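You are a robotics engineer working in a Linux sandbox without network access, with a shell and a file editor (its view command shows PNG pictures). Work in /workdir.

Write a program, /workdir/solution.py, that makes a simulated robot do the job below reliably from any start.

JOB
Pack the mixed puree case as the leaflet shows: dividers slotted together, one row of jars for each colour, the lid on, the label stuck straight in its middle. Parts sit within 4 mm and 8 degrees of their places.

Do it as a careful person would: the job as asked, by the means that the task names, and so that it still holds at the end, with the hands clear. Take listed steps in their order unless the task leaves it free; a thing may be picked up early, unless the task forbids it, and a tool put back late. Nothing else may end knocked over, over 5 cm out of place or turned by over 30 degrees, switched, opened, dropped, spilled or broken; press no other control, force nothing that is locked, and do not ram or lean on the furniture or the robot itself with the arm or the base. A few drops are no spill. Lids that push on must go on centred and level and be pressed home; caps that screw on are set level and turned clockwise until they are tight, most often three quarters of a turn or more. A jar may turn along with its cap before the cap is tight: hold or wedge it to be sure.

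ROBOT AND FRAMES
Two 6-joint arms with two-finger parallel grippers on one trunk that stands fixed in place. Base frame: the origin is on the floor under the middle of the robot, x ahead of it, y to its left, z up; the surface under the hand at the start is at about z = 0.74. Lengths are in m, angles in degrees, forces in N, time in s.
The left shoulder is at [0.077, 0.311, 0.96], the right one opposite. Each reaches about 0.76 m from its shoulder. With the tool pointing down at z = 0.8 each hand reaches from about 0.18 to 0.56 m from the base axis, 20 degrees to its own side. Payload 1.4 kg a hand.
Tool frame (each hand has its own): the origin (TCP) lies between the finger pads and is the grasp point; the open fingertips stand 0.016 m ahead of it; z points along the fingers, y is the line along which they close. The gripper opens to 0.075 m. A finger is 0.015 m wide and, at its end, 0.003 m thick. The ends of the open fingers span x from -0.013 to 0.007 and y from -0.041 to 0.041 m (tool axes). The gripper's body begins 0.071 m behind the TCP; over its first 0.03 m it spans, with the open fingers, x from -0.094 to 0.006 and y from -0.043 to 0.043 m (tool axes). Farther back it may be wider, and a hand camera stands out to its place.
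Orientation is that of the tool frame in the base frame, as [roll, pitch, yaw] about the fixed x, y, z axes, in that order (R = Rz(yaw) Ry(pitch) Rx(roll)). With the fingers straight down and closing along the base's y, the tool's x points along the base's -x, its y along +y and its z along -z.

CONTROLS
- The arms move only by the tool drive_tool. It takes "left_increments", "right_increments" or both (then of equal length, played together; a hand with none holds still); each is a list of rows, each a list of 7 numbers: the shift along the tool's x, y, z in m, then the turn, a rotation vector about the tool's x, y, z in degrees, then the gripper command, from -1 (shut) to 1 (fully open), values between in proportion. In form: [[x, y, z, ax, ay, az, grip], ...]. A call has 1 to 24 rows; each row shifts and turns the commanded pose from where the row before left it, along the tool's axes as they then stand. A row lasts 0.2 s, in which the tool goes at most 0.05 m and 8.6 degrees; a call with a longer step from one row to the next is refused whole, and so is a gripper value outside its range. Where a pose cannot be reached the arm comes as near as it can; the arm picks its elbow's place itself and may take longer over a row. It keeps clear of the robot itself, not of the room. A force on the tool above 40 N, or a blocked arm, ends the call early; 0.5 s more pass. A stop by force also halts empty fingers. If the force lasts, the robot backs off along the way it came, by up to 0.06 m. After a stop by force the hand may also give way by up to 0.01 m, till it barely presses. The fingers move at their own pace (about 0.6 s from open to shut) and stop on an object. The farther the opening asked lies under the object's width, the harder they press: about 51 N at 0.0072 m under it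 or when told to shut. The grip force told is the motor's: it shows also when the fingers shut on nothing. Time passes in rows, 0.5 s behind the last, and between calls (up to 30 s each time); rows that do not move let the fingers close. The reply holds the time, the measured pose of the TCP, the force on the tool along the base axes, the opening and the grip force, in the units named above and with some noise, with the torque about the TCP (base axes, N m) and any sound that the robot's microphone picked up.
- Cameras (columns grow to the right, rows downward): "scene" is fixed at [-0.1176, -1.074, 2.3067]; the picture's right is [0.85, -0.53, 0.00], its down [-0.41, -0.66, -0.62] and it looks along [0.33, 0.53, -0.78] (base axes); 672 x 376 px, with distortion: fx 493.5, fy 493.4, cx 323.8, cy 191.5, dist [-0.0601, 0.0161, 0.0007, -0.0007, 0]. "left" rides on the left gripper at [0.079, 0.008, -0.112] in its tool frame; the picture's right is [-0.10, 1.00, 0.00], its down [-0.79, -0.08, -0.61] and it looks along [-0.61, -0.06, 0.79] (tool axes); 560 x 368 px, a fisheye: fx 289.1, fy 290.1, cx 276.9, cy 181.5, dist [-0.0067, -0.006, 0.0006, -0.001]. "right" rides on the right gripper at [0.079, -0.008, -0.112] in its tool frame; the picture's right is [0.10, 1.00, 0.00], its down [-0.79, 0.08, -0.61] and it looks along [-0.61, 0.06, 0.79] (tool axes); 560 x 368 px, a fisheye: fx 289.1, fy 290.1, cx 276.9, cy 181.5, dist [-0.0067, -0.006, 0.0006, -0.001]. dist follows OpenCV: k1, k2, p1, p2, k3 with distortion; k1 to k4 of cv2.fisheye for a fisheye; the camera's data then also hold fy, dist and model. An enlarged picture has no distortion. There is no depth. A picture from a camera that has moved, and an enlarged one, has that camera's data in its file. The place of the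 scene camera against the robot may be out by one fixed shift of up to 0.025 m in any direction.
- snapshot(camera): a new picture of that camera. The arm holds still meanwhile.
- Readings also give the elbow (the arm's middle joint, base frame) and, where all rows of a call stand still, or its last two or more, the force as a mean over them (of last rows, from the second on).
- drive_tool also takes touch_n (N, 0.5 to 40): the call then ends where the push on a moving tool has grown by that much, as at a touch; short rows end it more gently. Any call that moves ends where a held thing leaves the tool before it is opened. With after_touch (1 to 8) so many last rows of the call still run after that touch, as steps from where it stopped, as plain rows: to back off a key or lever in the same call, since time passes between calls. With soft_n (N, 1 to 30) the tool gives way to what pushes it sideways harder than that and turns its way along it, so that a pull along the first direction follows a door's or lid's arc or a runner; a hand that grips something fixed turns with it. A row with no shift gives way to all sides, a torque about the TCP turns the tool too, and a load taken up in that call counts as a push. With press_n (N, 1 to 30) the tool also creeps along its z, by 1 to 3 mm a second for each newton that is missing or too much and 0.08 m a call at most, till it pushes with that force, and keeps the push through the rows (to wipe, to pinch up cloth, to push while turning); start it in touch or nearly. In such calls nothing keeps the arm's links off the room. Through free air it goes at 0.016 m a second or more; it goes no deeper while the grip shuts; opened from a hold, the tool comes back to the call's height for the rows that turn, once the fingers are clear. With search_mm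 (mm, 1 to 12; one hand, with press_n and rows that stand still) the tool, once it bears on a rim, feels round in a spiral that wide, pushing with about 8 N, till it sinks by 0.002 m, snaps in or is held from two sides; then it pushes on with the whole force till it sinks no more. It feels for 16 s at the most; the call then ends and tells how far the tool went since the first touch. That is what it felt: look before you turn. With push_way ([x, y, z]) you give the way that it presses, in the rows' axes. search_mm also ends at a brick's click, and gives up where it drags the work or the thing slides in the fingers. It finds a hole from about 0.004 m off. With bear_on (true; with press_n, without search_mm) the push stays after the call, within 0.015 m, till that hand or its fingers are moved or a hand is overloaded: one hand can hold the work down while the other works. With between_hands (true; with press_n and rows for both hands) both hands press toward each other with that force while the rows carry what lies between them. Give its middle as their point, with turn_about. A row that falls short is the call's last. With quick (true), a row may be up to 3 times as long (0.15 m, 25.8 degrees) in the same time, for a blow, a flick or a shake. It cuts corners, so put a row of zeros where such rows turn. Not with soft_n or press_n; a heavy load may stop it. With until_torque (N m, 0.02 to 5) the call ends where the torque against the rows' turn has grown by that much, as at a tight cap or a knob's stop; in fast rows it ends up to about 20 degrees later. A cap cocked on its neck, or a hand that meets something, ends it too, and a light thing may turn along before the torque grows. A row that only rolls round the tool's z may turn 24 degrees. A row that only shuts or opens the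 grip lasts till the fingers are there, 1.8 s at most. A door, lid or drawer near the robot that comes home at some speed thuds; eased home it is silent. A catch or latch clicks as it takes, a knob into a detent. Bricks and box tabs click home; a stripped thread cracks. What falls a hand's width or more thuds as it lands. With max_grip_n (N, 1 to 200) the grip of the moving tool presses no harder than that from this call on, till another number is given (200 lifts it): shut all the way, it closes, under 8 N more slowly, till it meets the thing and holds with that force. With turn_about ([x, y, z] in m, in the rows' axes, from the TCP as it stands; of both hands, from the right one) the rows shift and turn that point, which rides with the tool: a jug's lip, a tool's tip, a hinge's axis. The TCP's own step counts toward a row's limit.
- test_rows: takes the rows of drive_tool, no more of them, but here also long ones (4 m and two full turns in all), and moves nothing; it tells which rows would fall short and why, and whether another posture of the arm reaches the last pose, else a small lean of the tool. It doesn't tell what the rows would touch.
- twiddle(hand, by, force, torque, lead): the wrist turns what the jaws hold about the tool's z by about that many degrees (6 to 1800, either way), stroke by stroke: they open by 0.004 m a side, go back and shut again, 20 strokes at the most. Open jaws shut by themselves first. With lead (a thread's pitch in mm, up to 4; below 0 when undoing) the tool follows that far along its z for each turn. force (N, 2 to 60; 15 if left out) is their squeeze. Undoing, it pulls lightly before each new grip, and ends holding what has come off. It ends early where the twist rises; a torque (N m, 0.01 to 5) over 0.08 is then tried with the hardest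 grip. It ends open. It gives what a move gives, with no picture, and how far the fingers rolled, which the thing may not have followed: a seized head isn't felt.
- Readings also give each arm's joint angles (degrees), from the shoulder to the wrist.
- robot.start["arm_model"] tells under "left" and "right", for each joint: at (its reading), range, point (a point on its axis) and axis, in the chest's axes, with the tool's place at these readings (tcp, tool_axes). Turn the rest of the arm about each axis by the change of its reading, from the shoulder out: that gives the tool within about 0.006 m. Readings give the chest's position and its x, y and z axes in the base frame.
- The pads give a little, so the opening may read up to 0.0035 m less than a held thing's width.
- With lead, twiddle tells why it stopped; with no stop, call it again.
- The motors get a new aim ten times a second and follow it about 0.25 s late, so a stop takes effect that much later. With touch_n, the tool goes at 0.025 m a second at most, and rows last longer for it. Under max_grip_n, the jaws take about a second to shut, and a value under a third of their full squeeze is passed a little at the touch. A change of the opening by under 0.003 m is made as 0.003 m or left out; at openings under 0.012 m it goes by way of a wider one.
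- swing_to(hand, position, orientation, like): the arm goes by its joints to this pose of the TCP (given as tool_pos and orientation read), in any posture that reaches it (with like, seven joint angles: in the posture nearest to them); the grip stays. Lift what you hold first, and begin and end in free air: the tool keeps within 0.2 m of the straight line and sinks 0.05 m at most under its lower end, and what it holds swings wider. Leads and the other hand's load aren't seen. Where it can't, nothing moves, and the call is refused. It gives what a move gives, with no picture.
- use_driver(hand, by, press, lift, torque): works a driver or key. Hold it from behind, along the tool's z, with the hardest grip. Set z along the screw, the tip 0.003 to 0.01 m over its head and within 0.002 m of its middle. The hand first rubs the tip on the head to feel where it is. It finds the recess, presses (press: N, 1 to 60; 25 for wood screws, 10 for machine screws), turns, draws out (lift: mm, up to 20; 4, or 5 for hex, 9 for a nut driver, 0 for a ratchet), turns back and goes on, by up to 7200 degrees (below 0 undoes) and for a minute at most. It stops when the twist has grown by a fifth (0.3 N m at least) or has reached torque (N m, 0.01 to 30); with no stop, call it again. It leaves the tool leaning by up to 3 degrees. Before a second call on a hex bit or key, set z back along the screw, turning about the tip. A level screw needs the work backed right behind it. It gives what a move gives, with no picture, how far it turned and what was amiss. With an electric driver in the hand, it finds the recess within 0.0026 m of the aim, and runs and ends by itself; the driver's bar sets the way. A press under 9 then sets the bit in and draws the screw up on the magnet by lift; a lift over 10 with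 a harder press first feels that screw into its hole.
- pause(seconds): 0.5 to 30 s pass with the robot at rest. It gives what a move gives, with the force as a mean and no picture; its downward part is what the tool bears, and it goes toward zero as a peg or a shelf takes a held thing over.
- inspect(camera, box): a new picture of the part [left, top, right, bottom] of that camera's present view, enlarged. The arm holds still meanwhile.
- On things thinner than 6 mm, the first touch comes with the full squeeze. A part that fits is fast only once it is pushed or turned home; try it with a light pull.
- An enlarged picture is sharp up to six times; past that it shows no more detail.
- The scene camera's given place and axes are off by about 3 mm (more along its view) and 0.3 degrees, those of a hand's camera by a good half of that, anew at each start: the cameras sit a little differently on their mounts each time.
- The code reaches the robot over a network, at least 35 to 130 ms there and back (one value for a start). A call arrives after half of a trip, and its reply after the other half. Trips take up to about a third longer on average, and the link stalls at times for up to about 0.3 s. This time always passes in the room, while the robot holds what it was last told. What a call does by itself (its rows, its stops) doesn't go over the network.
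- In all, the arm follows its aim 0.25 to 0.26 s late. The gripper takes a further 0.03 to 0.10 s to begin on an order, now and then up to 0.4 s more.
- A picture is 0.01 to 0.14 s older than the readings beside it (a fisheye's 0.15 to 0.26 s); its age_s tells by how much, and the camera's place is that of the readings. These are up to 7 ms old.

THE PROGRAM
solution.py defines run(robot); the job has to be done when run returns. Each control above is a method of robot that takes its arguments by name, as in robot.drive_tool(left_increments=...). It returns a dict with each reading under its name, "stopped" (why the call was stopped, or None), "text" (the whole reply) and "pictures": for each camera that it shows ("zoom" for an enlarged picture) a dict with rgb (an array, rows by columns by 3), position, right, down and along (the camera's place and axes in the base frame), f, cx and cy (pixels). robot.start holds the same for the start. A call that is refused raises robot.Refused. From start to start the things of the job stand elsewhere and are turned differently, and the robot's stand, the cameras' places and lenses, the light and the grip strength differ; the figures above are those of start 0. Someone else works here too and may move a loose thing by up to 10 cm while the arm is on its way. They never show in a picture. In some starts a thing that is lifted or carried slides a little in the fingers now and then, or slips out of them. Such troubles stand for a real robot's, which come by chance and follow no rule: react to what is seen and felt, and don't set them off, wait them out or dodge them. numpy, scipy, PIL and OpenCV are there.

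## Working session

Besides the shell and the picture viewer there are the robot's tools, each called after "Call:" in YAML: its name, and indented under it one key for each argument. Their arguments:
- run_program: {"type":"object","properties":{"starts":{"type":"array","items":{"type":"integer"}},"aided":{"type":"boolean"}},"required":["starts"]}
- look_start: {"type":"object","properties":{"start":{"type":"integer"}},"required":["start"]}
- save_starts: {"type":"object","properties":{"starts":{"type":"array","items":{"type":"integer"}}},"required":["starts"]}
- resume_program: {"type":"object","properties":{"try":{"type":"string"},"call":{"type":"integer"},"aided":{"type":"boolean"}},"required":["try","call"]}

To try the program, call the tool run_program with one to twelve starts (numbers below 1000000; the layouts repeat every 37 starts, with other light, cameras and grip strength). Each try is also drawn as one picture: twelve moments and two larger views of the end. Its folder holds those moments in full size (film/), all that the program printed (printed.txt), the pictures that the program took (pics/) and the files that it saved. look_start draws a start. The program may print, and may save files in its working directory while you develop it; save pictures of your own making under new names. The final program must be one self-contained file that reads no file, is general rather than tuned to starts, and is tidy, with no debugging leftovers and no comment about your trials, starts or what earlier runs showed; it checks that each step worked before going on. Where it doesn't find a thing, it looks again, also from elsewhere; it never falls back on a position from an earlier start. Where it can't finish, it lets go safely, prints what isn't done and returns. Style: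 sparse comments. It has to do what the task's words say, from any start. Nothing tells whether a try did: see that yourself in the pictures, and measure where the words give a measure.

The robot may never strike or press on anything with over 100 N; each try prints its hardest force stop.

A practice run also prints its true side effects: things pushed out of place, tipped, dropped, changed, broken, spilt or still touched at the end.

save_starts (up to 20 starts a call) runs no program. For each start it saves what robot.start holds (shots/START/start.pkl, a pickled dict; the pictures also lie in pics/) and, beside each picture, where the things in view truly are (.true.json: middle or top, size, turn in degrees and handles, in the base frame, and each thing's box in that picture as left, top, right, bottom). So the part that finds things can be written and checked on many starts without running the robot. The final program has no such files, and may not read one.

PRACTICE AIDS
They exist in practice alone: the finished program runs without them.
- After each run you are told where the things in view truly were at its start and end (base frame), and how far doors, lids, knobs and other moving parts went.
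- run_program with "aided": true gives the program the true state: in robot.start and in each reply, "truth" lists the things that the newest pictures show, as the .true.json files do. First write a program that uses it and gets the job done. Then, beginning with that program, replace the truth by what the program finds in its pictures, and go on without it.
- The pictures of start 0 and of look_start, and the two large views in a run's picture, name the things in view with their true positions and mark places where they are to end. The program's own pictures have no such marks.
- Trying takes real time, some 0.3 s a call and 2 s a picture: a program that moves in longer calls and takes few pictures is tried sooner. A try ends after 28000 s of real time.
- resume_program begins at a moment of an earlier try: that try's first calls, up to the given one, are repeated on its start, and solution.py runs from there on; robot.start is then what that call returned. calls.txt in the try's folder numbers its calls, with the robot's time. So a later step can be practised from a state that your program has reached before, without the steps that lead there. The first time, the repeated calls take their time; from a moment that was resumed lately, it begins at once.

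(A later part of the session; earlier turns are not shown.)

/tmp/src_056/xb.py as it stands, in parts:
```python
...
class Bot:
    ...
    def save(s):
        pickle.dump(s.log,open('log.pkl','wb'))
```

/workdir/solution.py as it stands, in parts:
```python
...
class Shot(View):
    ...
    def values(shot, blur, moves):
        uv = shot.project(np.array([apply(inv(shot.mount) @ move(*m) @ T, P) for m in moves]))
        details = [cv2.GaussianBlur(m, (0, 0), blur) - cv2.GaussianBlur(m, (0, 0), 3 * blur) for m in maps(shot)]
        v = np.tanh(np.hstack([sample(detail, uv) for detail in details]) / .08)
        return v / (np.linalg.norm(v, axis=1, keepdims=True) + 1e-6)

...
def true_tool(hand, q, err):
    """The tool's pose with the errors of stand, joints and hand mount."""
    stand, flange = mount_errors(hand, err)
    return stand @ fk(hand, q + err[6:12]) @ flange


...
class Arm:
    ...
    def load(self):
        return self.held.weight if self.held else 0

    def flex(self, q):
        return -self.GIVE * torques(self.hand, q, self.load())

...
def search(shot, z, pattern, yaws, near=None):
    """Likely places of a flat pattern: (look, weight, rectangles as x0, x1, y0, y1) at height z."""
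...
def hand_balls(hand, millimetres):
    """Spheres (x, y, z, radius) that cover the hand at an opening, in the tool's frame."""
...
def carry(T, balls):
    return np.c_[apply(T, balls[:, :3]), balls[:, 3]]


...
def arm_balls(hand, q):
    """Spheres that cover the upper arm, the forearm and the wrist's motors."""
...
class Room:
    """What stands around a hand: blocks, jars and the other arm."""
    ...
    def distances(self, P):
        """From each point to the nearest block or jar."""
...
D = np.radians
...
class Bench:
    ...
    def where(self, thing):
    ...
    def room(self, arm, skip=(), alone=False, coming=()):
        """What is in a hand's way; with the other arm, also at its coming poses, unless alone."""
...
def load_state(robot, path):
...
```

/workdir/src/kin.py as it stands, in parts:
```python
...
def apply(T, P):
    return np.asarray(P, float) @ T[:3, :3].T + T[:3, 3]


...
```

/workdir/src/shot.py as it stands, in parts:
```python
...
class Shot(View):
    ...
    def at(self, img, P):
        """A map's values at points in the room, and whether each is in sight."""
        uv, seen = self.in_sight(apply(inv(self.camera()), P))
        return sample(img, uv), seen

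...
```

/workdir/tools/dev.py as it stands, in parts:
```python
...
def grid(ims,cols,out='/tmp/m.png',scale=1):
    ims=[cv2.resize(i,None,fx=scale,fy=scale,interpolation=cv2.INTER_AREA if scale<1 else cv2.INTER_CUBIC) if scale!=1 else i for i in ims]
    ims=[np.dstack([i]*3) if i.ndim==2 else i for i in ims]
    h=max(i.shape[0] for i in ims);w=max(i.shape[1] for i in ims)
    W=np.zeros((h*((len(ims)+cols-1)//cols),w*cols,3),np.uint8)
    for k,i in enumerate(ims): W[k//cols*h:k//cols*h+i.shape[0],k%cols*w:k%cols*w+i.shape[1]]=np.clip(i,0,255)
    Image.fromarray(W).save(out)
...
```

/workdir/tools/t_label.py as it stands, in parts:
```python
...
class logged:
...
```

View /tmp/m.png

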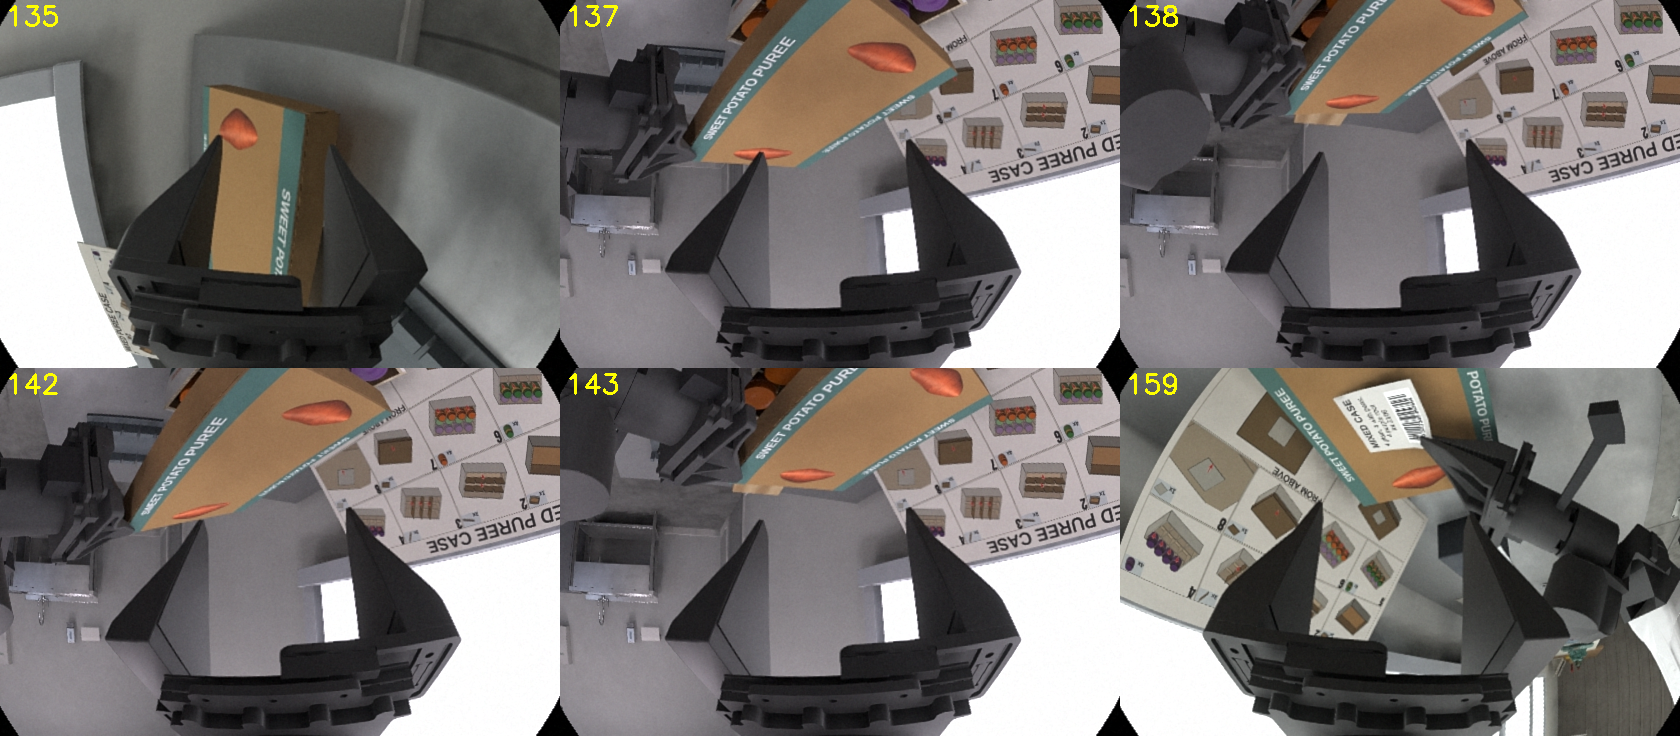

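```bash
cd /workdir/tools; grep -n "FINGER" ../src/*.py | head -3; cat > t_gap2.py <<'E'
from t_label import *
import solution as S,glob,re,os
class R: start=None;Refused=Exception
for d in sorted(glob.glob('/workdir/runs/06[2-8]_start*')):
    try: txt=open(d+'/log.txt').read()
    except: continue
    m=re.search(r'#(\d+)/(\d+) note lid plan (.*)',txt)
    if not m: continue
    k=int(m[1]);st=[int(x) for x in re.findall(r'#\d+/(\d+) state',txt) if int(x)<=int(m[2])]
    if not st: continue
    job=S.load_state(R(),f'{d}/state_{st[-1]}.pkl');D=pickle.load(open(d+'/log.pkl','rb'))
    arm=job.right;K=job.where(job.rack);room=S.Room([(K,s) for s in job.rack.solids],[],[])
    out=[]
    for mv in D['moves']:
        if mv['hand']=='right' and mv['k']==k+1:
            q=mv['q']+arm.flex(mv['q']);T=S.true_tool('right',q,arm.err)
            B=S.hand_balls('right',45);b=np.r_[S.carry(T,B),S.arm_balls('right',q)]
            dd=room.distances(b[:,:3])-b[:,3]
            out.append((dd.min(),abs(np.degrees(mv['want']-mv['q'])).max() if mv['n']==1 else 0,dd.argmin(),mv['n']))
    if out:
        o=np.array(out);print(os.path.basename(d),'gap %.0f'%(o[:,0].min()*1e3),'lag %.1f'%o[:,1].max(),int(o[o[:,0].argmin(),2]),'settles',int((o[:,3]==1).sum()),m[3][-22:])
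E
python t_gap2.py | sort -k3 -n | head -30
```

```text
../src/label.py:5:ON_FINGER = np.diag([.003, .003, .002, .1, .1, .1]) ** 2
../src/label.py:125:            M = self.sight_label(self.picture(eye), inv(place) @ arm.tool() @ arm.in_hand, scale ** 2 * ON_FINGER,
../src/room.py:6:    levels, backs, thicks = np.array(FINGER[::-1]).T
066_start63 gap 1 lag 0.8 133 settles 5  [  0. -90.  24.  18.]
066_start62 gap 4 lag 1.1 370 settles 5  [-30.  90.  12.  12.]
062_start85 gap 5 lag 1.8 268 settles 12  [-15. -90.  30.  12.]
063_start20 gap 5 lag 1.0 268 settles 7  [ 15. -90.  18.  12.]
063_start25 gap 5 lag 0.8 370 settles 8  [-30.  90.  12.  12.]
066_start99 gap 5 lag 0.7 370 settles 2  [-30.  90.  12.  12.]
068_start122 gap 5 lag 2.1 268 settles 12  [-15. -90.  30.  12.]
068_start100 gap 6 lag 0.5 113 settles 2  [  0. -90.  30.  18.]
064_start57 gap 7 lag 0.7 173 settles 2  [ 15. -90.  24.  12.]
064_start59 gap 7 lag 0.8 181 settles 5  [  0. -90.  24.  12.]
064_start93 gap 7 lag 0.5 147 settles 1  [-30.  90.  24.  12.]
066_start94 gap 7 lag 1.2 268 settles 6  [  0. -90.  12.  12.]
068_start118 gap 7 lag 0.7 75 settles 3 .3]) [ 0. 90. 42. 30.]
062_start81 gap 8 lag 0.4 75 settles 1 .4]) [ 0. 90. 42. 30.]
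063_start22 gap 8 lag 1.0 209 settles 4  [  0. -90.  24.  12.]
062_start84 gap 9 lag 1.5 75 settles 4 .1]) [30. 90. 12. 12.]
064_start89 gap 9 lag 0.9 185 settles 1  [ 15. -90.  30.  12.]
064_start92 gap 9 lag 0.7 355 settles 1  [-30.  90.  18.  12.]
066_start113 gap 9 lag 0.7 185 settles 3  [  0. -90.  18.  12.]
068_start120 gap 9 lag 1.3 71 settles 3  [-15.  90.  42.  30.]
068_start121 gap 9 lag 1.1 59 settles 3 .1]) [30. 90. 12. 12.]
062_start83 gap 10 lag 0.9 71 settles 10  [-15.  90.  42.  30.]
062_start77 gap 11 lag 1.7 213 settles 7  [-15. -90.  30.  18.]
066_start115 gap 11 lag 0.9 268 settles 7  [ 15. -90.  12.  12.]
062_start79 gap 12 lag 1.0 268 settles 2  [  0. -90.  24.  18.]
064_start87 gap 12 lag 0.0 59 settles 0 .2]) [30. 90. 12. 12.]
066_start112 gap 15 lag 0.6 341 settles 2  [-30.  90.  24.  18.]
066_start114 gap 16 lag 1.7 355 settles 8  [-30.  90.  24.  18.]
068_start116 gap 16 lag 0.7 213 settles 1  [ 15. -90.  24.  18.]
066_start96 gap 17 lag 1.5 269 settles 6  [-15. -90.  12.  12.]
```

```bash
cd /workdir/tools; grep -n -A3 "^FINGER" ../src/*.py | head -8; cat > t_gap3.py <<'E'
from t_label import *
import solution as S
class R: start=None;Refused=Exception
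run='068_start122'
job=S.load_state(R(),f'/workdir/runs/{run}/state_824.pkl')
D=pickle.load(open(f'/workdir/runs/{run}/log.pkl','rb'))
arm=job.right
K=job.where(job.rack);print(K[:3,3]*1e3)
room=S.Room([(K,s) for s in job.rack.solids],[],[])
ms=[m for m in D['moves'] if m['hand']=='right' and m['k']==135]
for m in (ms[0],ms[7],ms[14]):
    q=m['q']+arm.flex(m['q']);print(np.degrees(q))
    b=S.arm_balls('right',q);print(np.c_[b*1e3,(room.distances(b[:,:3])-b[:,3])*1e3][-6:])
    T=S.true_tool('right',q,arm.err);print(T.round(3)*100)
E
python t_gap3.py; python - <<'E'
import json,glob
for f in glob.glob('/workdir/shots/0/pics/*.true.json'):
    J=json.load(open(f))
    for t in [v for v in J.values() if isinstance(v,list)][0]:
        if isinstance(t,dict) and t['name'] in('strip holder','lid rest'): print(t)
E
python - <<'E'
from PIL import Image
i=Image.open('/workdir/runs/068_start122/film/09_1272s.png').convert('RGB').crop((290,200,450,340)).resize((960,840),Image.LANCZOS).save('/tmp/m.png')
E
```

```text
../src/shot.py:3:FINGER = [(.016, -.008, .003), (.005, -.016, .005), (-.005, -.022, .0075), (-.015, -.028, .0105),
../src/shot.py-4-          (-.03, -.037, .0165), (-.045, -.055, .022), (-.062, -.09, .025)]
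../src/shot.py-5-OUTLINE_SHIFT = [.0001, -.0004, -.0025]
../src/shot.py-6-TIP, TOE, PAD = pose([-.001, 0, .016]), pose([.006, 0, .016]), pose([-.004, 0, .008])
[ 384.9 -413.5  740. ]
[-33.3  45.7 130.6 -55.2 108.1 114. ]
[[ 294.2 -453.8  974.7   44.   165.2]
 [ 296.5 -455.3  931.8   44.   122.2]
 [ 298.9 -456.9  888.8   44.    79.3]
 [ 366.1 -501.   895.6   35.    98.2]
 [ 381.2 -511.   925.6   35.   129.4]
 [ 344.  -486.5  923.3   35.   123.2]]
[[-12.  -48.4  86.7  48.6]
 [-98.4  -5.9 -16.9 -56.8]
 [ 13.3 -87.3 -46.9  79.6]
 [  0.    0.    0.  100. ]]
[-30.1  48.2 125.  -53.6 104.9 111.7]
[[ 316.8 -449.   970.3   44.   160.3]
 [ 321.2 -451.5  927.6   44.   117.6]
 [ 325.6 -454.   884.9   44.    74.9]
 [ 394.7 -494.1  893.6   35.    94.4]
 [ 409.7 -502.8  924.    35.   125.7]
 [ 371.2 -480.5  920.6   35.   119.9]]
[[-13.4 -47.3  87.1  51.4]
 [-98.2  -5.5 -18.1 -56.4]
 [ 13.4 -87.9 -45.7  79.6]
 [  0.    0.    0.  100. ]]
[-32.2  55.5 130.2 -78.7 111.  103.4]
[[ 296.8 -449.2  930.3   44.   120.8]
 [ 293.1 -446.9  887.5   44.    78.6]
 [ 289.5 -444.6  844.8   44.    37.3]
 [ 359.3 -488.5  871.5   35.    72.1]
 [ 368.  -494.   904.9   35.   105.9]
 [ 331.8 -471.3  891.9   35.    90.9]]
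[[-14.8 -25.6  95.5  50. ]
 [-98.8  -0.8 -15.5 -55.8]
 [  4.8 -96.7 -25.1  80.1]
 [  0.    0.    0.  100. ]]
```

View /tmp/m.png

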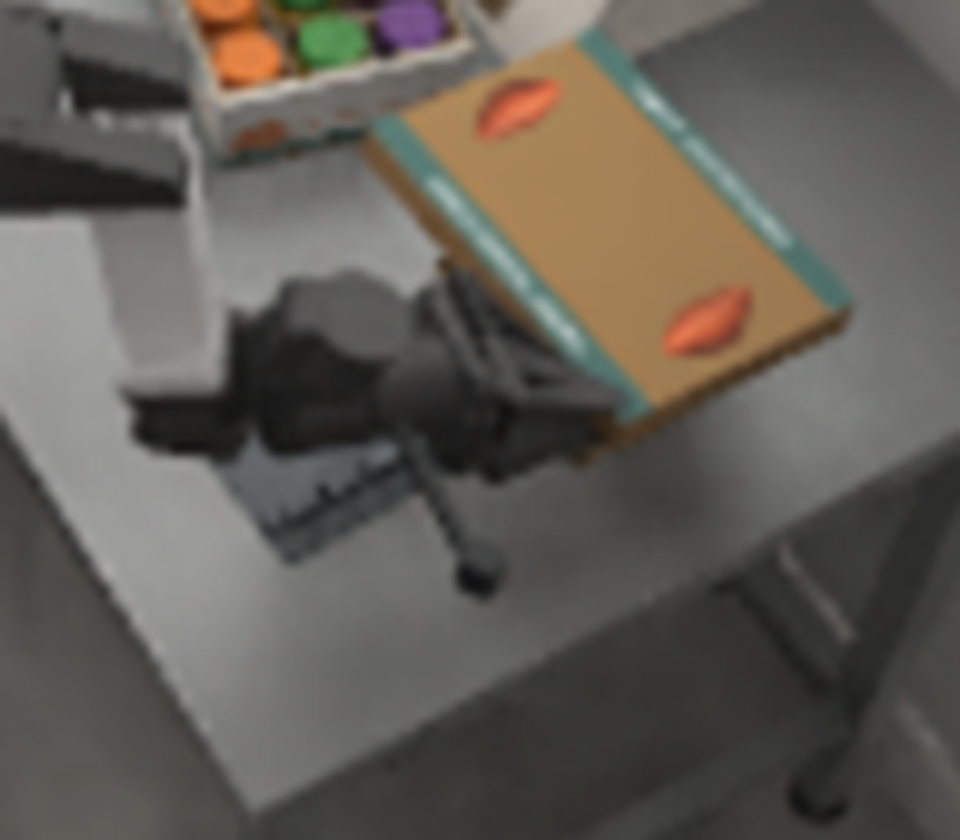

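```bash
cd /workdir/tools; cat > t_packed.py <<'E'
from t_label import *
import glob,re,os
ims=[]
for d in sorted(glob.glob(f'/workdir/runs/{sys.argv[1]}_start*')):
    txt=open(d+'/log.txt').read()
    k=int(re.search(r'#(\d+)/\d+ state 2\n',txt)[1])
    S=logged(d+'/log.pkl');s=S[k-1];C=s.e['things']['case']
    x,y=np.meshgrid(np.arange(-.14,.14,.0007),np.arange(.105,-.105,-.0007))
    P=apply(C,np.stack([x,y,0*x+.072],-1).reshape(-1,3)).reshape(*x.shape,3)
    v,seen=s.at(s.raw.astype(np.float32),P);im=np.ascontiguousarray((v*(.4+.6*seen[...,None])).astype(np.uint8))
    cv2.putText(im,d.split('start')[1],(5,25),0,.9,(255,255,0),2);ims.append(im)
grid(ims,4)
E
python t_packed.py 068
```

```text
(no output)
```

View /tmp/m.png

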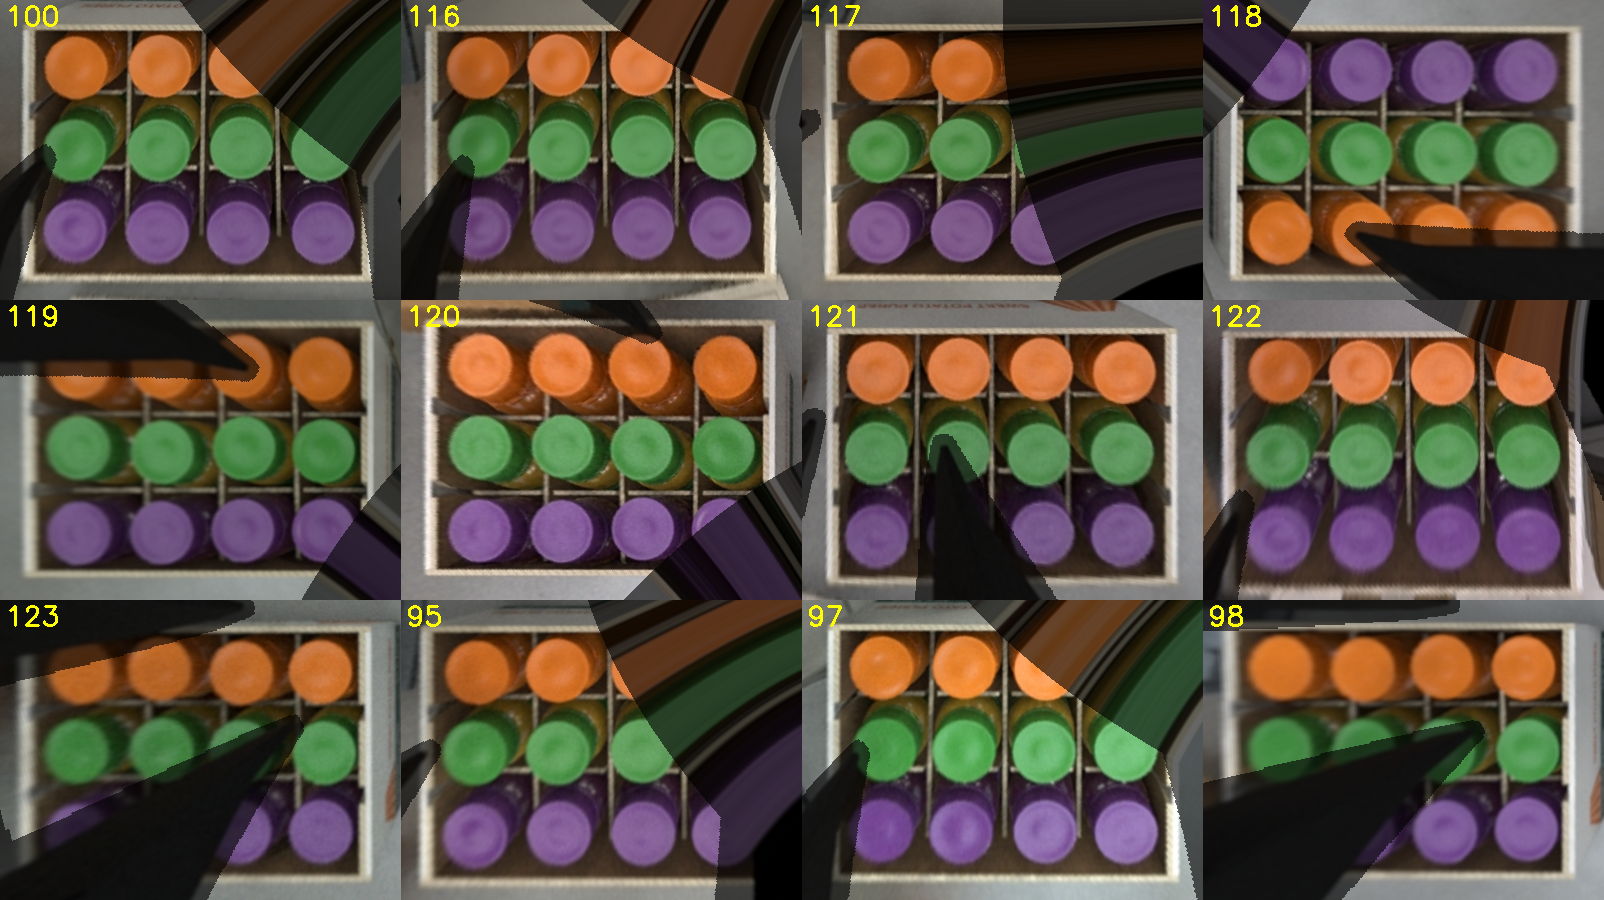

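```bash
cd /workdir; cat tools/final.py; python tools/final.py; wc -l solution.py; grep -n -E "LOG|print\(|open\(|pickle|truth|traceback|#" solution.py | head -20; head -24 solution.py; awk 'length>130' solution.py | wc -l; python -m pyflakes solution.py 2>&1 | head
```

```text
import ast,re,sys,collections
parts='head kin view track shot arm world find models room stray bench strips jars lid label shift right job'.split()
text=''.join(open('/workdir/src/%s.py'%p).read() for p in parts)
text=''.join(l for l in text.splitlines(True) if not re.match(r'\s*(LOG\(|if .*: LOG\()',l))
assert 'LOG' not in text
out=sys.argv[1] if len(sys.argv)>1 else '/workdir/solution.py'
open(out,'w').write(text)
tree=ast.parse(text)
loads=collections.Counter()
for n in ast.walk(tree):
    if isinstance(n,ast.Name) and isinstance(n.ctx,ast.Load): loads[n.id]+=1
    if isinstance(n,ast.Attribute) and isinstance(n.ctx,ast.Load): loads['.'+n.attr]+=1
    if isinstance(n,ast.Constant) and isinstance(n.value,str): loads['"'+n.value]+=1
for n in tree.body:
    names=[]
    if isinstance(n,(ast.FunctionDef,ast.ClassDef)): names=[n.name]
    elif isinstance(n,(ast.Import,ast.ImportFrom)): names=[a.asname or a.name for a in n.names]
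    elif isinstance(n,ast.Assign): names=[m.id for t in n.targets for m in ast.walk(t) if isinstance(m,ast.Name)]
    for x in names:
        if not loads[x] and x!='run': print('unused global',x)
    if isinstance(n,ast.ClassDef):
        for m in n.body:
            ns=[m.name] if isinstance(m,ast.FunctionDef) else [k.id for t in getattr(m,'targets',[]) for k in ast.walk(t) if isinstance(k,ast.Name)]
            for x in ns:
                if not loads['.'+x] and not x.startswith('__'): print('unused member',n.name,x, loads[x])
for n in ast.walk(tree):
    if isinstance(n,ast.Attribute) and isinstance(n.ctx,ast.Store) and not loads['.'+n.attr]: print('unused attr',n.attr,n.lineno)
    if isinstance(n,ast.Dict):
        for k in n.keys:
            if isinstance(k,ast.Constant) and isinstance(k.value,str) and loads['"'+k.value]<2: print('key once',k.value,k.lineno)
    if isinstance(n,ast.FunctionDef):
        L={m.id for m in ast.walk(n) if isinstance(m,ast.Name) and isinstance(m.ctx,ast.Load)}
        S={m.id for m in ast.walk(n) if isinstance(m,ast.Name) and isinstance(m.ctx,ast.Store)}|{a.arg for a in n.args.args}
        for x in S-L-{'_','self'}: print('unused local',n.name,x,n.lineno)
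lines=text.splitlines()
print(len(lines),'lines; longest',max(map(len,lines)),'over 125:',sum(len(l)>125 for l in lines),'over 130:',sum(len(l)>130 for l in lines))
unused local edges eye 786
unused local edges eye 963
key once purple puree 339
key once green puree 340
key once orange puree 341
key once max_grip_n 610
2799 lines; longest 126 over 125: 4 over 130: 0
2799 solution.py
2333:            print(f'Not done: the label is stuck {shift * 1000:.0f} mm and {turn:.0f} degrees from its place.')
2799:        print(f'Not done: {", ".join(job.undone())}. Gave up because {why}.')
"""Packs the mixed puree case: dividers, one row of jars for each colour, the lid, the label.

The hand cameras fit models of the things to the edges in their pictures, and the same fits calibrate the arms.
Every step is checked by sight or feel; after trouble the robot takes stock and goes on from what it finds.
"""
import re
import time
from copy import copy
from functools import lru_cache
from itertools import islice, product
from math import acos, atan2, cos, hypot, sin

import cv2
import numpy as np
from scipy.optimize import linear_sum_assignment
from scipy.spatial import ConvexHull
from scipy.spatial.distance import cdist
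from scipy.spatial.transform import Rotation as Rot

SIDE = {'left': 1, 'right': -1}
LO = np.radians([-148, -88, 2, -88, 2, -118])
HI = np.radians([148, 118, 175, 88, 178, 118])
FOLDED = np.radians(155)
FLIP = np.diag([-1., 1, -1])
0
python3.13: No module named pyflakes
```

Call:
run_program:
  starts: [27,28,29,30,31,32,33,34,35,36]

```text
start 27: the program ran to its end; ended at 1701 s after 1080 calls; force stops 0; side effects: none; picture: runs/069_start27/film.png
truly, at the start (base frame, m): puree case middle [0.453, -0.101, 0.777], turned -94.0 degrees; long divider strip middle [0.278, -0.322, 0.772], turned -93.0 degrees; long divider strip middle [0.308, -0.324, 0.772], turned -93.0 degrees; short divider strip middle [0.338, -0.326, 0.773], turned -93.0 degrees; short divider strip middle [0.368, -0.328, 0.773], turned -93.0 degrees; short divider strip middle [0.398, -0.329, 0.773], turned -93.0 degrees; puree jar middle [0.519, 0.45, 0.774], turned -60.0 degrees; puree jar middle [0.547, 0.189, 0.774], turned -168.0 degrees; puree jar middle [0.381, 0.18, 0.774], turned 24.0 degrees; puree jar middle [0.605, -0.116, 0.774], turned 26.0 degrees; puree jar middle [0.28, 0.166, 0.774], turned 168.0 degrees; puree jar middle [0.583, 0.1, 0.774], turned 113.0 degrees; puree jar middle [0.42, 0.459, 0.774], turned -46.0 degrees; puree jar middle [0.478, 0.11, 0.774], turned 73.0 degrees; puree jar middle [0.543, 0.305, 0.774], turned 172.0 degrees; puree jar middle [0.308, 0.267, 0.774], turned -40.0 degrees
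truly, at the end (base frame, m): puree case middle [0.455, -0.102, 0.777], turned -94.0 degrees; case lid middle [0.456, -0.102, 0.804], turned -94.0 degrees; case label middle [0.457, -0.102, 0.818], turned -93.0 degrees; strip holder middle [0.34, -0.326, 0.752], turned -93.0 degrees; nozzle cap middle [0.402, 0.625, 0.749], turned -55.0 degrees; nozzle cap middle [0.332, 0.665, 0.749], turned -95.0 degrees; nozzle cap middle [0.402, 0.71, 0.749], turned -75.0 degrees; nozzle cap middle [0.332, 0.75, 0.749], turned -115.0 degrees; lid rest middle [0.603, -0.377, 0.767], turned -91.0 degrees

start 28: the program ran to its end; ended at 1683 s after 1106 calls; force stops 0; side effects: none; picture: runs/069_start28/film.png
truly, at the start (base frame, m): puree case middle [0.407, -0.043, 0.777], turned -92.0 degrees; long divider strip middle [0.237, -0.331, 0.772], turned -89.0 degrees; long divider strip middle [0.267, -0.33, 0.772], turned -89.0 degrees; short divider strip middle [0.297, -0.329, 0.773], turned -89.0 degrees; short divider strip middle [0.327, -0.329, 0.773], turned -89.0 degrees; short divider strip middle [0.357, -0.328, 0.773], turned -89.0 degrees; puree jar middle [0.447, 0.441, 0.774], turned 19.0 degrees; puree jar middle [0.352, 0.432, 0.774], turned -169.0 degrees; puree jar middle [0.272, 0.226, 0.774], turned -10.0 degrees; puree jar middle [0.301, 0.151, 0.774], turned -5.0 degrees; puree jar middle [0.252, 0.48, 0.774], turned -68.0 degrees; puree jar middle [0.549, -0.017, 0.774], turned 103.0 degrees; puree jar middle [0.407, 0.324, 0.774], turned 154.0 degrees; puree jar middle [0.214, 0.09, 0.774], turned 142.0 degrees; puree jar middle [0.557, 0.135, 0.774], turned 128.0 degrees; puree jar middle [0.324, 0.355, 0.774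], turned 164.0 degrees
truly, at the end (base frame, m): puree case middle [0.408, -0.044, 0.777], turned -92.0 degrees; case lid middle [0.41, -0.043, 0.804], turned -92.0 degrees; case label middle [0.41, -0.044, 0.818], turned -90.0 degrees; strip holder middle [0.3, -0.329, 0.752], turned -89.0 degrees; lid rest middle [0.534, -0.342, 0.767], turned -98.0 degrees; label feeder middle [0.59, 0.372, 0.777], turned -102.0 degrees

start 29: the program ran to its end; ended at 1784 s after 1170 calls; force stops 0; side effects: none; picture: runs/069_start29/film.png
truly, at the start (base frame, m): puree case middle [0.457, -0.068, 0.777], turned -95.0 degrees; long divider strip middle [0.294, -0.341, 0.772], turned -97.0 degrees; long divider strip middle [0.323, -0.344, 0.772], turned -97.0 degrees; short divider strip middle [0.353, -0.348, 0.773], turned -97.0 degrees; short divider strip middle [0.383, -0.352, 0.773], turned -97.0 degrees; short divider strip middle [0.413, -0.355, 0.773], turned -97.0 degrees; puree jar middle [0.416, 0.361, 0.774], turned 107.0 degrees; puree jar middle [0.43, 0.273, 0.774], turned -137.0 degrees; puree jar middle [0.301, 0.176, 0.774], turned -68.0 degrees; puree jar middle [0.302, -0.04, 0.774], turned 133.0 degrees; puree jar middle [0.317, 0.39, 0.774], turned 132.0 degrees; puree jar middle [0.611, 0.116, 0.774], turned -118.0 degrees; puree jar middle [0.528, 0.413, 0.774], turned 114.0 degrees; puree jar middle [0.303, 0.057, 0.774], turned -55.0 degrees; puree jar middle [0.619, 0.439, 0.774], turned -19.0 degrees; puree jar middle [0.331, 0.3, 0.774], turned -54.0 degrees
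truly, at the end (base frame, m): puree case middle [0.458, -0.071, 0.777], turned -88.0 degrees; case lid middle [0.459, -0.07, 0.804], turned -88.0 degrees; case label middle [0.46, -0.069, 0.818], turned -87.0 degrees; strip holder middle [0.356, -0.348, 0.752], turned -97.0 degrees; lid rest middle [0.548, -0.349, 0.767], turned -93.0 degrees

start 30: the program ran to its end; ended at 1585 s after 1055 calls; force stops 0; side effects: none; picture: runs/069_start30/film.png
truly, at the start (base frame, m): puree case middle [0.379, -0.027, 0.777], turned -89.0 degrees; long divider strip middle [0.277, -0.284, 0.772], turned -89.0 degrees; long divider strip middle [0.307, -0.284, 0.772], turned -89.0 degrees; short divider strip middle [0.337, -0.283, 0.773], turned -89.0 degrees; short divider strip middle [0.367, -0.283, 0.773], turned -89.0 degrees; short divider strip middle [0.397, -0.283, 0.773], turned -89.0 degrees; puree jar middle [0.427, 0.417, 0.774], turned 31.0 degrees; puree jar middle [0.42, 0.194, 0.774], turned -62.0 degrees; puree jar middle [0.566, 0.152, 0.774], turned 119.0 degrees; puree jar middle [0.25, 0.231, 0.774], turned 91.0 degrees; puree jar middle [0.348, 0.384, 0.774], turned -89.0 degrees; puree jar middle [0.556, 0.49, 0.774], turned -78.0 degrees; puree jar middle [0.324, 0.152, 0.774], turned 72.0 degrees; puree jar middle [0.549, 0.04, 0.774], turned 157.0 degrees; puree jar middle [0.363, 0.294, 0.774], turned -163.0 degrees; puree jar middle [0.263, 0.324, 0.774], turned -23.0 degrees
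truly, at the end (base frame, m): puree case middle [0.328, -0.006, 0.777], turned -66.0 degrees; case lid middle [0.328, -0.004, 0.804], turned -66.0 degrees; case label middle [0.332, -0.006, 0.818], turned 114.0 degrees; strip holder middle [0.341, -0.283, 0.752], turned -90.0 degrees; nozzle cap middle [0.352, 0.675, 0.749], turned -55.0 degrees; lid rest middle [0.534, -0.345, 0.767], turned -87.0 degrees; nozzle cap middle [0.282, 0.715, 0.749], turned -95.0 degrees; nozzle cap middle [0.352, 0.76, 0.749], turned -75.0 degrees; label feeder middle [0.606, 0.356, 0.777], turned -95.0 degrees; nozzle cap middle [0.282, 0.8, 0.749], turned -115.0 degrees

start 31: the program ran to its end; ended at 1674 s after 1099 calls; force stops 1, the hardest at 40 N; side effects: none; picture: runs/069_start31/film.png
truly, at the start (base frame, m): puree case middle [0.616, -0.095, 0.777], turned -172.0 degrees; long divider strip middle [0.402, -0.399, 0.772], turned -89.0 degrees; long divider strip middle [0.432, -0.399, 0.772], turned -89.0 degrees; short divider strip middle [0.462, -0.398, 0.773], turned -89.0 degrees; short divider strip middle [0.492, -0.398, 0.773], turned -89.0 degrees; short divider strip middle [0.522, -0.397, 0.773], turned -89.0 degrees; puree jar middle [0.483, 0.404, 0.774], turned -85.0 degrees; puree jar middle [0.531, 0.284, 0.774], turned -70.0 degrees; puree jar middle [0.411, -0.181, 0.774], turned 144.0 degrees; puree jar middle [0.515, 0.1, 0.774], turned 165.0 degrees; puree jar middle [0.38, 0.487, 0.774], turned -169.0 degrees; puree jar middle [0.692, 0.151, 0.774], turned 170.0 degrees; puree jar middle [0.42, 0.324, 0.774], turned 119.0 degrees; puree jar middle [0.508, 0.179, 0.774], turned 104.0 degrees; puree jar middle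 [0.628, 0.337, 0.774], turned 82.0 degrees; puree jar middle [0.422, 0.181, 0.774], turned 156.0 degrees
truly, at the end (base frame, m): puree case middle [0.512, -0.084, 0.777], turned 169.0 degrees; long divider strip middle [0.508, -0.113, 0.77], turned -11.0 degrees; long divider strip middle [0.449, -0.469, 0.778], turned -93.0 degrees; short divider strip middle [0.465, -0.4, 0.773], turned -89.0 degrees; short divider strip middle [0.493, -0.4, 0.773], turned -89.0 degrees; short divider strip middle [0.523, -0.399, 0.773], turned -89.0 degrees; puree jar middle [0.483, 0.404, 0.774], turned -85.0 degrees; puree jar middle [0.531, 0.284, 0.774], turned -70.0 degrees; puree jar middle [0.428, 0.073, 0.774], turned 177.0 degrees; puree jar middle [0.515, 0.1, 0.774], turned 165.0 degrees; puree jar middle [0.38, 0.487, 0.774], turned -169.0 degrees; puree jar middle [0.692, 0.151, 0.774], turned 170.0 degrees; puree jar middle [0.42, 0.324, 0.774], turned 119.0 degrees; puree jar middle [0.508, 0.179, 0.774], turned 104.0 degrees; puree jar middle [0.628, 0.337, 0.774], turned 82.0 degrees; puree jar middle [0.422, 0.181, 0.774], turned 156.0 degrees
Not done: long strip 2, short strip 1, short strip 2, short strip 3, purple jar 1, purple jar 2, purple jar 3, purple jar 4, green jar 1, green jar 2, green jar 3, green jar 4, orange jar 1, orange jar 2, orange jar 3, orange jar 4, lid, label. Gave up because the long strip 2 is caught on its way.

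start 32: the program ran to its end; ended at 1454 s after 990 calls; force stops 0; side effects: none; picture: runs/069_start32/film.png
truly, at the start (base frame, m): puree case middle [0.448, 0.007, 0.777], turned 3.0 degrees; long divider strip middle [0.364, -0.254, 0.772], turned -89.0 degrees; long divider strip middle [0.394, -0.253, 0.772], turned -89.0 degrees; short divider strip middle [0.424, -0.252, 0.773], turned -89.0 degrees; short divider strip middle [0.454, -0.252, 0.773], turned -89.0 degrees; short divider strip middle [0.484, -0.251, 0.773], turned -89.0 degrees; puree jar middle [0.373, 0.573, 0.774], turned 176.0 degrees; puree jar middle [0.679, 0.087, 0.774], turned -120.0 degrees; puree jar middle [0.69, 0.22, 0.774], turned 113.0 degrees; puree jar middle [0.517, 0.567, 0.774], turned 71.0 degrees; puree jar middle [0.402, 0.375, 0.774], turned 131.0 degrees; puree jar middle [0.524, 0.219, 0.774], turned 54.0 degrees; puree jar middle [0.564, 0.392, 0.774], turned -92.0 degrees; puree jar middle [0.338, 0.207, 0.774], turned -56.0 degrees; puree jar middle [0.45, 0.463, 0.774], turned 148.0 degrees; puree jar middle [0.428, 0.209, 0.774], turned 83.0 degrees
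truly, at the end (base frame, m): puree case middle [0.448, 0.006, 0.777], turned 2.0 degrees; case lid middle [0.449, 0.007, 0.804], turned 2.0 degrees; case label middle [0.45, 0.009, 0.818], turned -177.0 degrees; strip holder middle [0.426, -0.252, 0.752], turned -89.0 degrees; nozzle cap middle [0.382, 0.765, 0.749], turned -95.0 degrees; lid rest middle [0.622, -0.299, 0.767], turned -88.0 degrees

start 33: the program ran to its end; ended at 1814 s after 1168 calls; force stops 0; side effects: none; picture: runs/069_start33/film.png
truly, at the start (base frame, m): puree case middle [0.401, -0.135, 0.777], turned -83.0 degrees; long divider strip middle [0.246, -0.442, 0.772], turned -91.0 degrees; long divider strip middle [0.276, -0.442, 0.772], turned -91.0 degrees; short divider strip middle [0.306, -0.443, 0.773], turned -91.0 degrees; short divider strip middle [0.336, -0.443, 0.773], turned -91.0 degrees; short divider strip middle [0.366, -0.443, 0.773], turned -91.0 degrees; puree jar middle [0.469, 0.358, 0.774], turned -33.0 degrees; puree jar middle [0.446, 0.227, 0.774], turned 108.0 degrees; puree jar middle [0.252, 0.128, 0.774], turned 97.0 degrees; puree jar middle [0.578, -0.135, 0.774], turned 180.0 degrees; puree jar middle [0.268, 0.392, 0.774], turned 96.0 degrees; puree jar middle [0.46, 0.1, 0.774], turned -168.0 degrees; puree jar middle [0.578, -0.061, 0.774], turned -91.0 degrees; puree jar middle [0.227, -0.058, 0.774], turned -34.0 degrees; puree jar middle [0.353, 0.402, 0.774], turned 42.0 degrees; puree jar middle [0.257, 0.298, 0.774], turned 118.0 degrees
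truly, at the end (base frame, m): puree case middle [0.445, -0.105, 0.777], turned -67.0 degrees; case lid middle [0.447, -0.106, 0.804], turned -67.0 degrees; case label middle [0.448, -0.105, 0.818], turned -66.0 degrees; strip holder middle [0.309, -0.443, 0.752], turned -91.0 degrees; nozzle cap middle [0.352, 0.575, 0.749], turned -55.0 degrees; nozzle cap middle [0.282, 0.615, 0.749], turned -95.0 degrees; lid rest middle [0.511, -0.441, 0.767], turned -96.0 degrees; nozzle cap middle [0.352, 0.66, 0.749], turned -75.0 degrees; nozzle cap middle [0.282, 0.7, 0.749], turned -115.0 degrees

start 34: the program ran to its end; ended at 1463 s after 972 calls; force stops 0; side effects: none; picture: runs/069_start34/film.png
truly, at the start (base frame, m): puree case middle [0.441, 0.003, 0.777], turned 177.0 degrees; long divider strip middle [0.277, -0.296, 0.772], turned -90.0 degrees; long divider strip middle [0.307, -0.296, 0.772], turned -90.0 degrees; short divider strip middle [0.337, -0.296, 0.773], turned -90.0 degrees; short divider strip middle [0.367, -0.296, 0.773], turned -90.0 degrees; short divider strip middle [0.397, -0.296, 0.773], turned -90.0 degrees; puree jar middle [0.605, 0.5, 0.774], turned 133.0 degrees; puree jar middle [0.507, 0.273, 0.774], turned 16.0 degrees; puree jar middle [0.389, 0.29, 0.774], turned 42.0 degrees; puree jar middle [0.645, 0.122, 0.774], turned 164.0 degrees; puree jar middle [0.404, 0.383, 0.774], turned 155.0 degrees; puree jar middle [0.473, 0.154, 0.774], turned -64.0 degrees; puree jar middle [0.475, 0.47, 0.774], turned 108.0 degrees; puree jar middle [0.311, 0.154, 0.774], turned -157.0 degrees; puree jar middle [0.591, 0.2, 0.774], turned -95.0 degrees; puree jar middle [0.38, 0.477, 0.774], turned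 147.0 degrees
truly, at the end (base frame, m): puree case middle [0.441, 0.001, 0.777], turned 176.0 degrees; case lid middle [0.442, 0.002, 0.804], turned -4.0 degrees; case label middle [0.444, 0.005, 0.818], turned 178.0 degrees; strip holder middle [0.34, -0.296, 0.752], turned -90.0 degrees; nozzle cap middle [0.402, 0.675, 0.749], turned -55.0 degrees; lid rest middle [0.547, -0.371, 0.767], turned -88.0 degrees; nozzle cap middle [0.332, 0.715, 0.749], turned -95.0 degrees; nozzle cap middle [0.402, 0.76, 0.749], turned -75.0 degrees; nozzle cap middle [0.332, 0.8, 0.749], turned -115.0 degrees

start 35: the program ran to its end; ended at 1493 s after 1026 calls; force stops 0; side effects: none; picture: runs/069_start35/film.png
truly, at the start (base frame, m): puree case middle [0.458, -0.009, 0.777], turned -180.0 degrees; long divider strip middle [0.288, -0.249, 0.772], turned -90.0 degrees; long divider strip middle [0.318, -0.249, 0.772], turned -90.0 degrees; short divider strip middle [0.348, -0.249, 0.773], turned -90.0 degrees; short divider strip middle [0.378, -0.249, 0.773], turned -90.0 degrees; short divider strip middle [0.408, -0.249, 0.773], turned -90.0 degrees; puree jar middle [0.606, 0.534, 0.774], turned 21.0 degrees; puree jar middle [0.353, 0.568, 0.774], turned 37.0 degrees; puree jar middle [0.313, 0.217, 0.774], turned 142.0 degrees; puree jar middle [0.364, 0.132, 0.774], turned 180.0 degrees; puree jar middle [0.317, 0.459, 0.774], turned -73.0 degrees; puree jar middle [0.443, 0.181, 0.774], turned -65.0 degrees; puree jar middle [0.408, 0.435, 0.774], turned -52.0 degrees; puree jar middle [0.511, 0.285, 0.774], turned 6.0 degrees; puree jar middle [0.601, 0.301, 0.774], turned 178.0 degrees; puree jar middle [0.318, 0.366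, 0.774], turned -39.0 degrees
truly, at the end (base frame, m): puree case middle [0.456, -0.007, 0.777], turned 179.0 degrees; case lid middle [0.455, -0.006, 0.804], turned 0.0 degrees; case label middle [0.453, -0.007, 0.818], turned -179.0 degrees; strip holder middle [0.351, -0.249, 0.752], turned -90.0 degrees; nozzle cap middle [0.402, 0.725, 0.749], turned -55.0 degrees; nozzle cap middle [0.332, 0.765, 0.749], turned -95.0 degrees; lid rest middle [0.552, -0.253, 0.767], turned -91.0 degrees

start 36: the program ran to its end; ended at 1809 s after 1200 calls; force stops 0; side effects: none; picture: runs/069_start36/film.png
truly, at the start (base frame, m): puree case middle [0.578, -0.074, 0.777], turned -90.0 degrees; long divider strip middle [0.354, -0.326, 0.772], turned -84.0 degrees; long divider strip middle [0.384, -0.323, 0.772], turned -84.0 degrees; short divider strip middle [0.413, -0.319, 0.773], turned -84.0 degrees; short divider strip middle [0.443, -0.316, 0.773], turned -84.0 degrees; short divider strip middle [0.473, -0.312, 0.773], turned -84.0 degrees; puree jar middle [0.651, 0.408, 0.774], turned -66.0 degrees; puree jar middle [0.58, 0.309, 0.774], turned -178.0 degrees; puree jar middle [0.377, 0.129, 0.774], turned -65.0 degrees; puree jar middle [0.54, 0.098, 0.774], turned 167.0 degrees; puree jar middle [0.482, 0.184, 0.774], turned -91.0 degrees; puree jar middle [0.654, 0.096, 0.774], turned 19.0 degrees; puree jar middle [0.485, 0.306, 0.774], turned 146.0 degrees; puree jar middle [0.403, -0.108, 0.774], turned -109.0 degrees; puree jar middle [0.382, 0.464, 0.774], turned -148.0 degrees; puree jar middle [0.387, 0.216, 0.774], turned -51.0 degrees
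truly, at the end (base frame, m): puree case middle [0.548, -0.04, 0.777], turned -100.0 degrees; case lid middle [0.55, -0.041, 0.804], turned -100.0 degrees; case label middle [0.552, -0.038, 0.818], turned -98.0 degrees; strip holder middle [0.415, -0.319, 0.752], turned -84.0 degrees; nozzle cap middle [0.382, 0.665, 0.749], turned -95.0 degrees; nozzle cap middle [0.452, 0.625, 0.749], turned -55.0 degrees; lid rest middle [0.606, -0.417, 0.767], turned -90.0 degrees; nozzle cap middle [0.452, 0.71, 0.749], turned -75.0 degrees; nozzle cap middle [0.382, 0.75, 0.749], turned -115.0 degrees
Not done: the label is stuck 4 mm and 3 degrees from its place.
```

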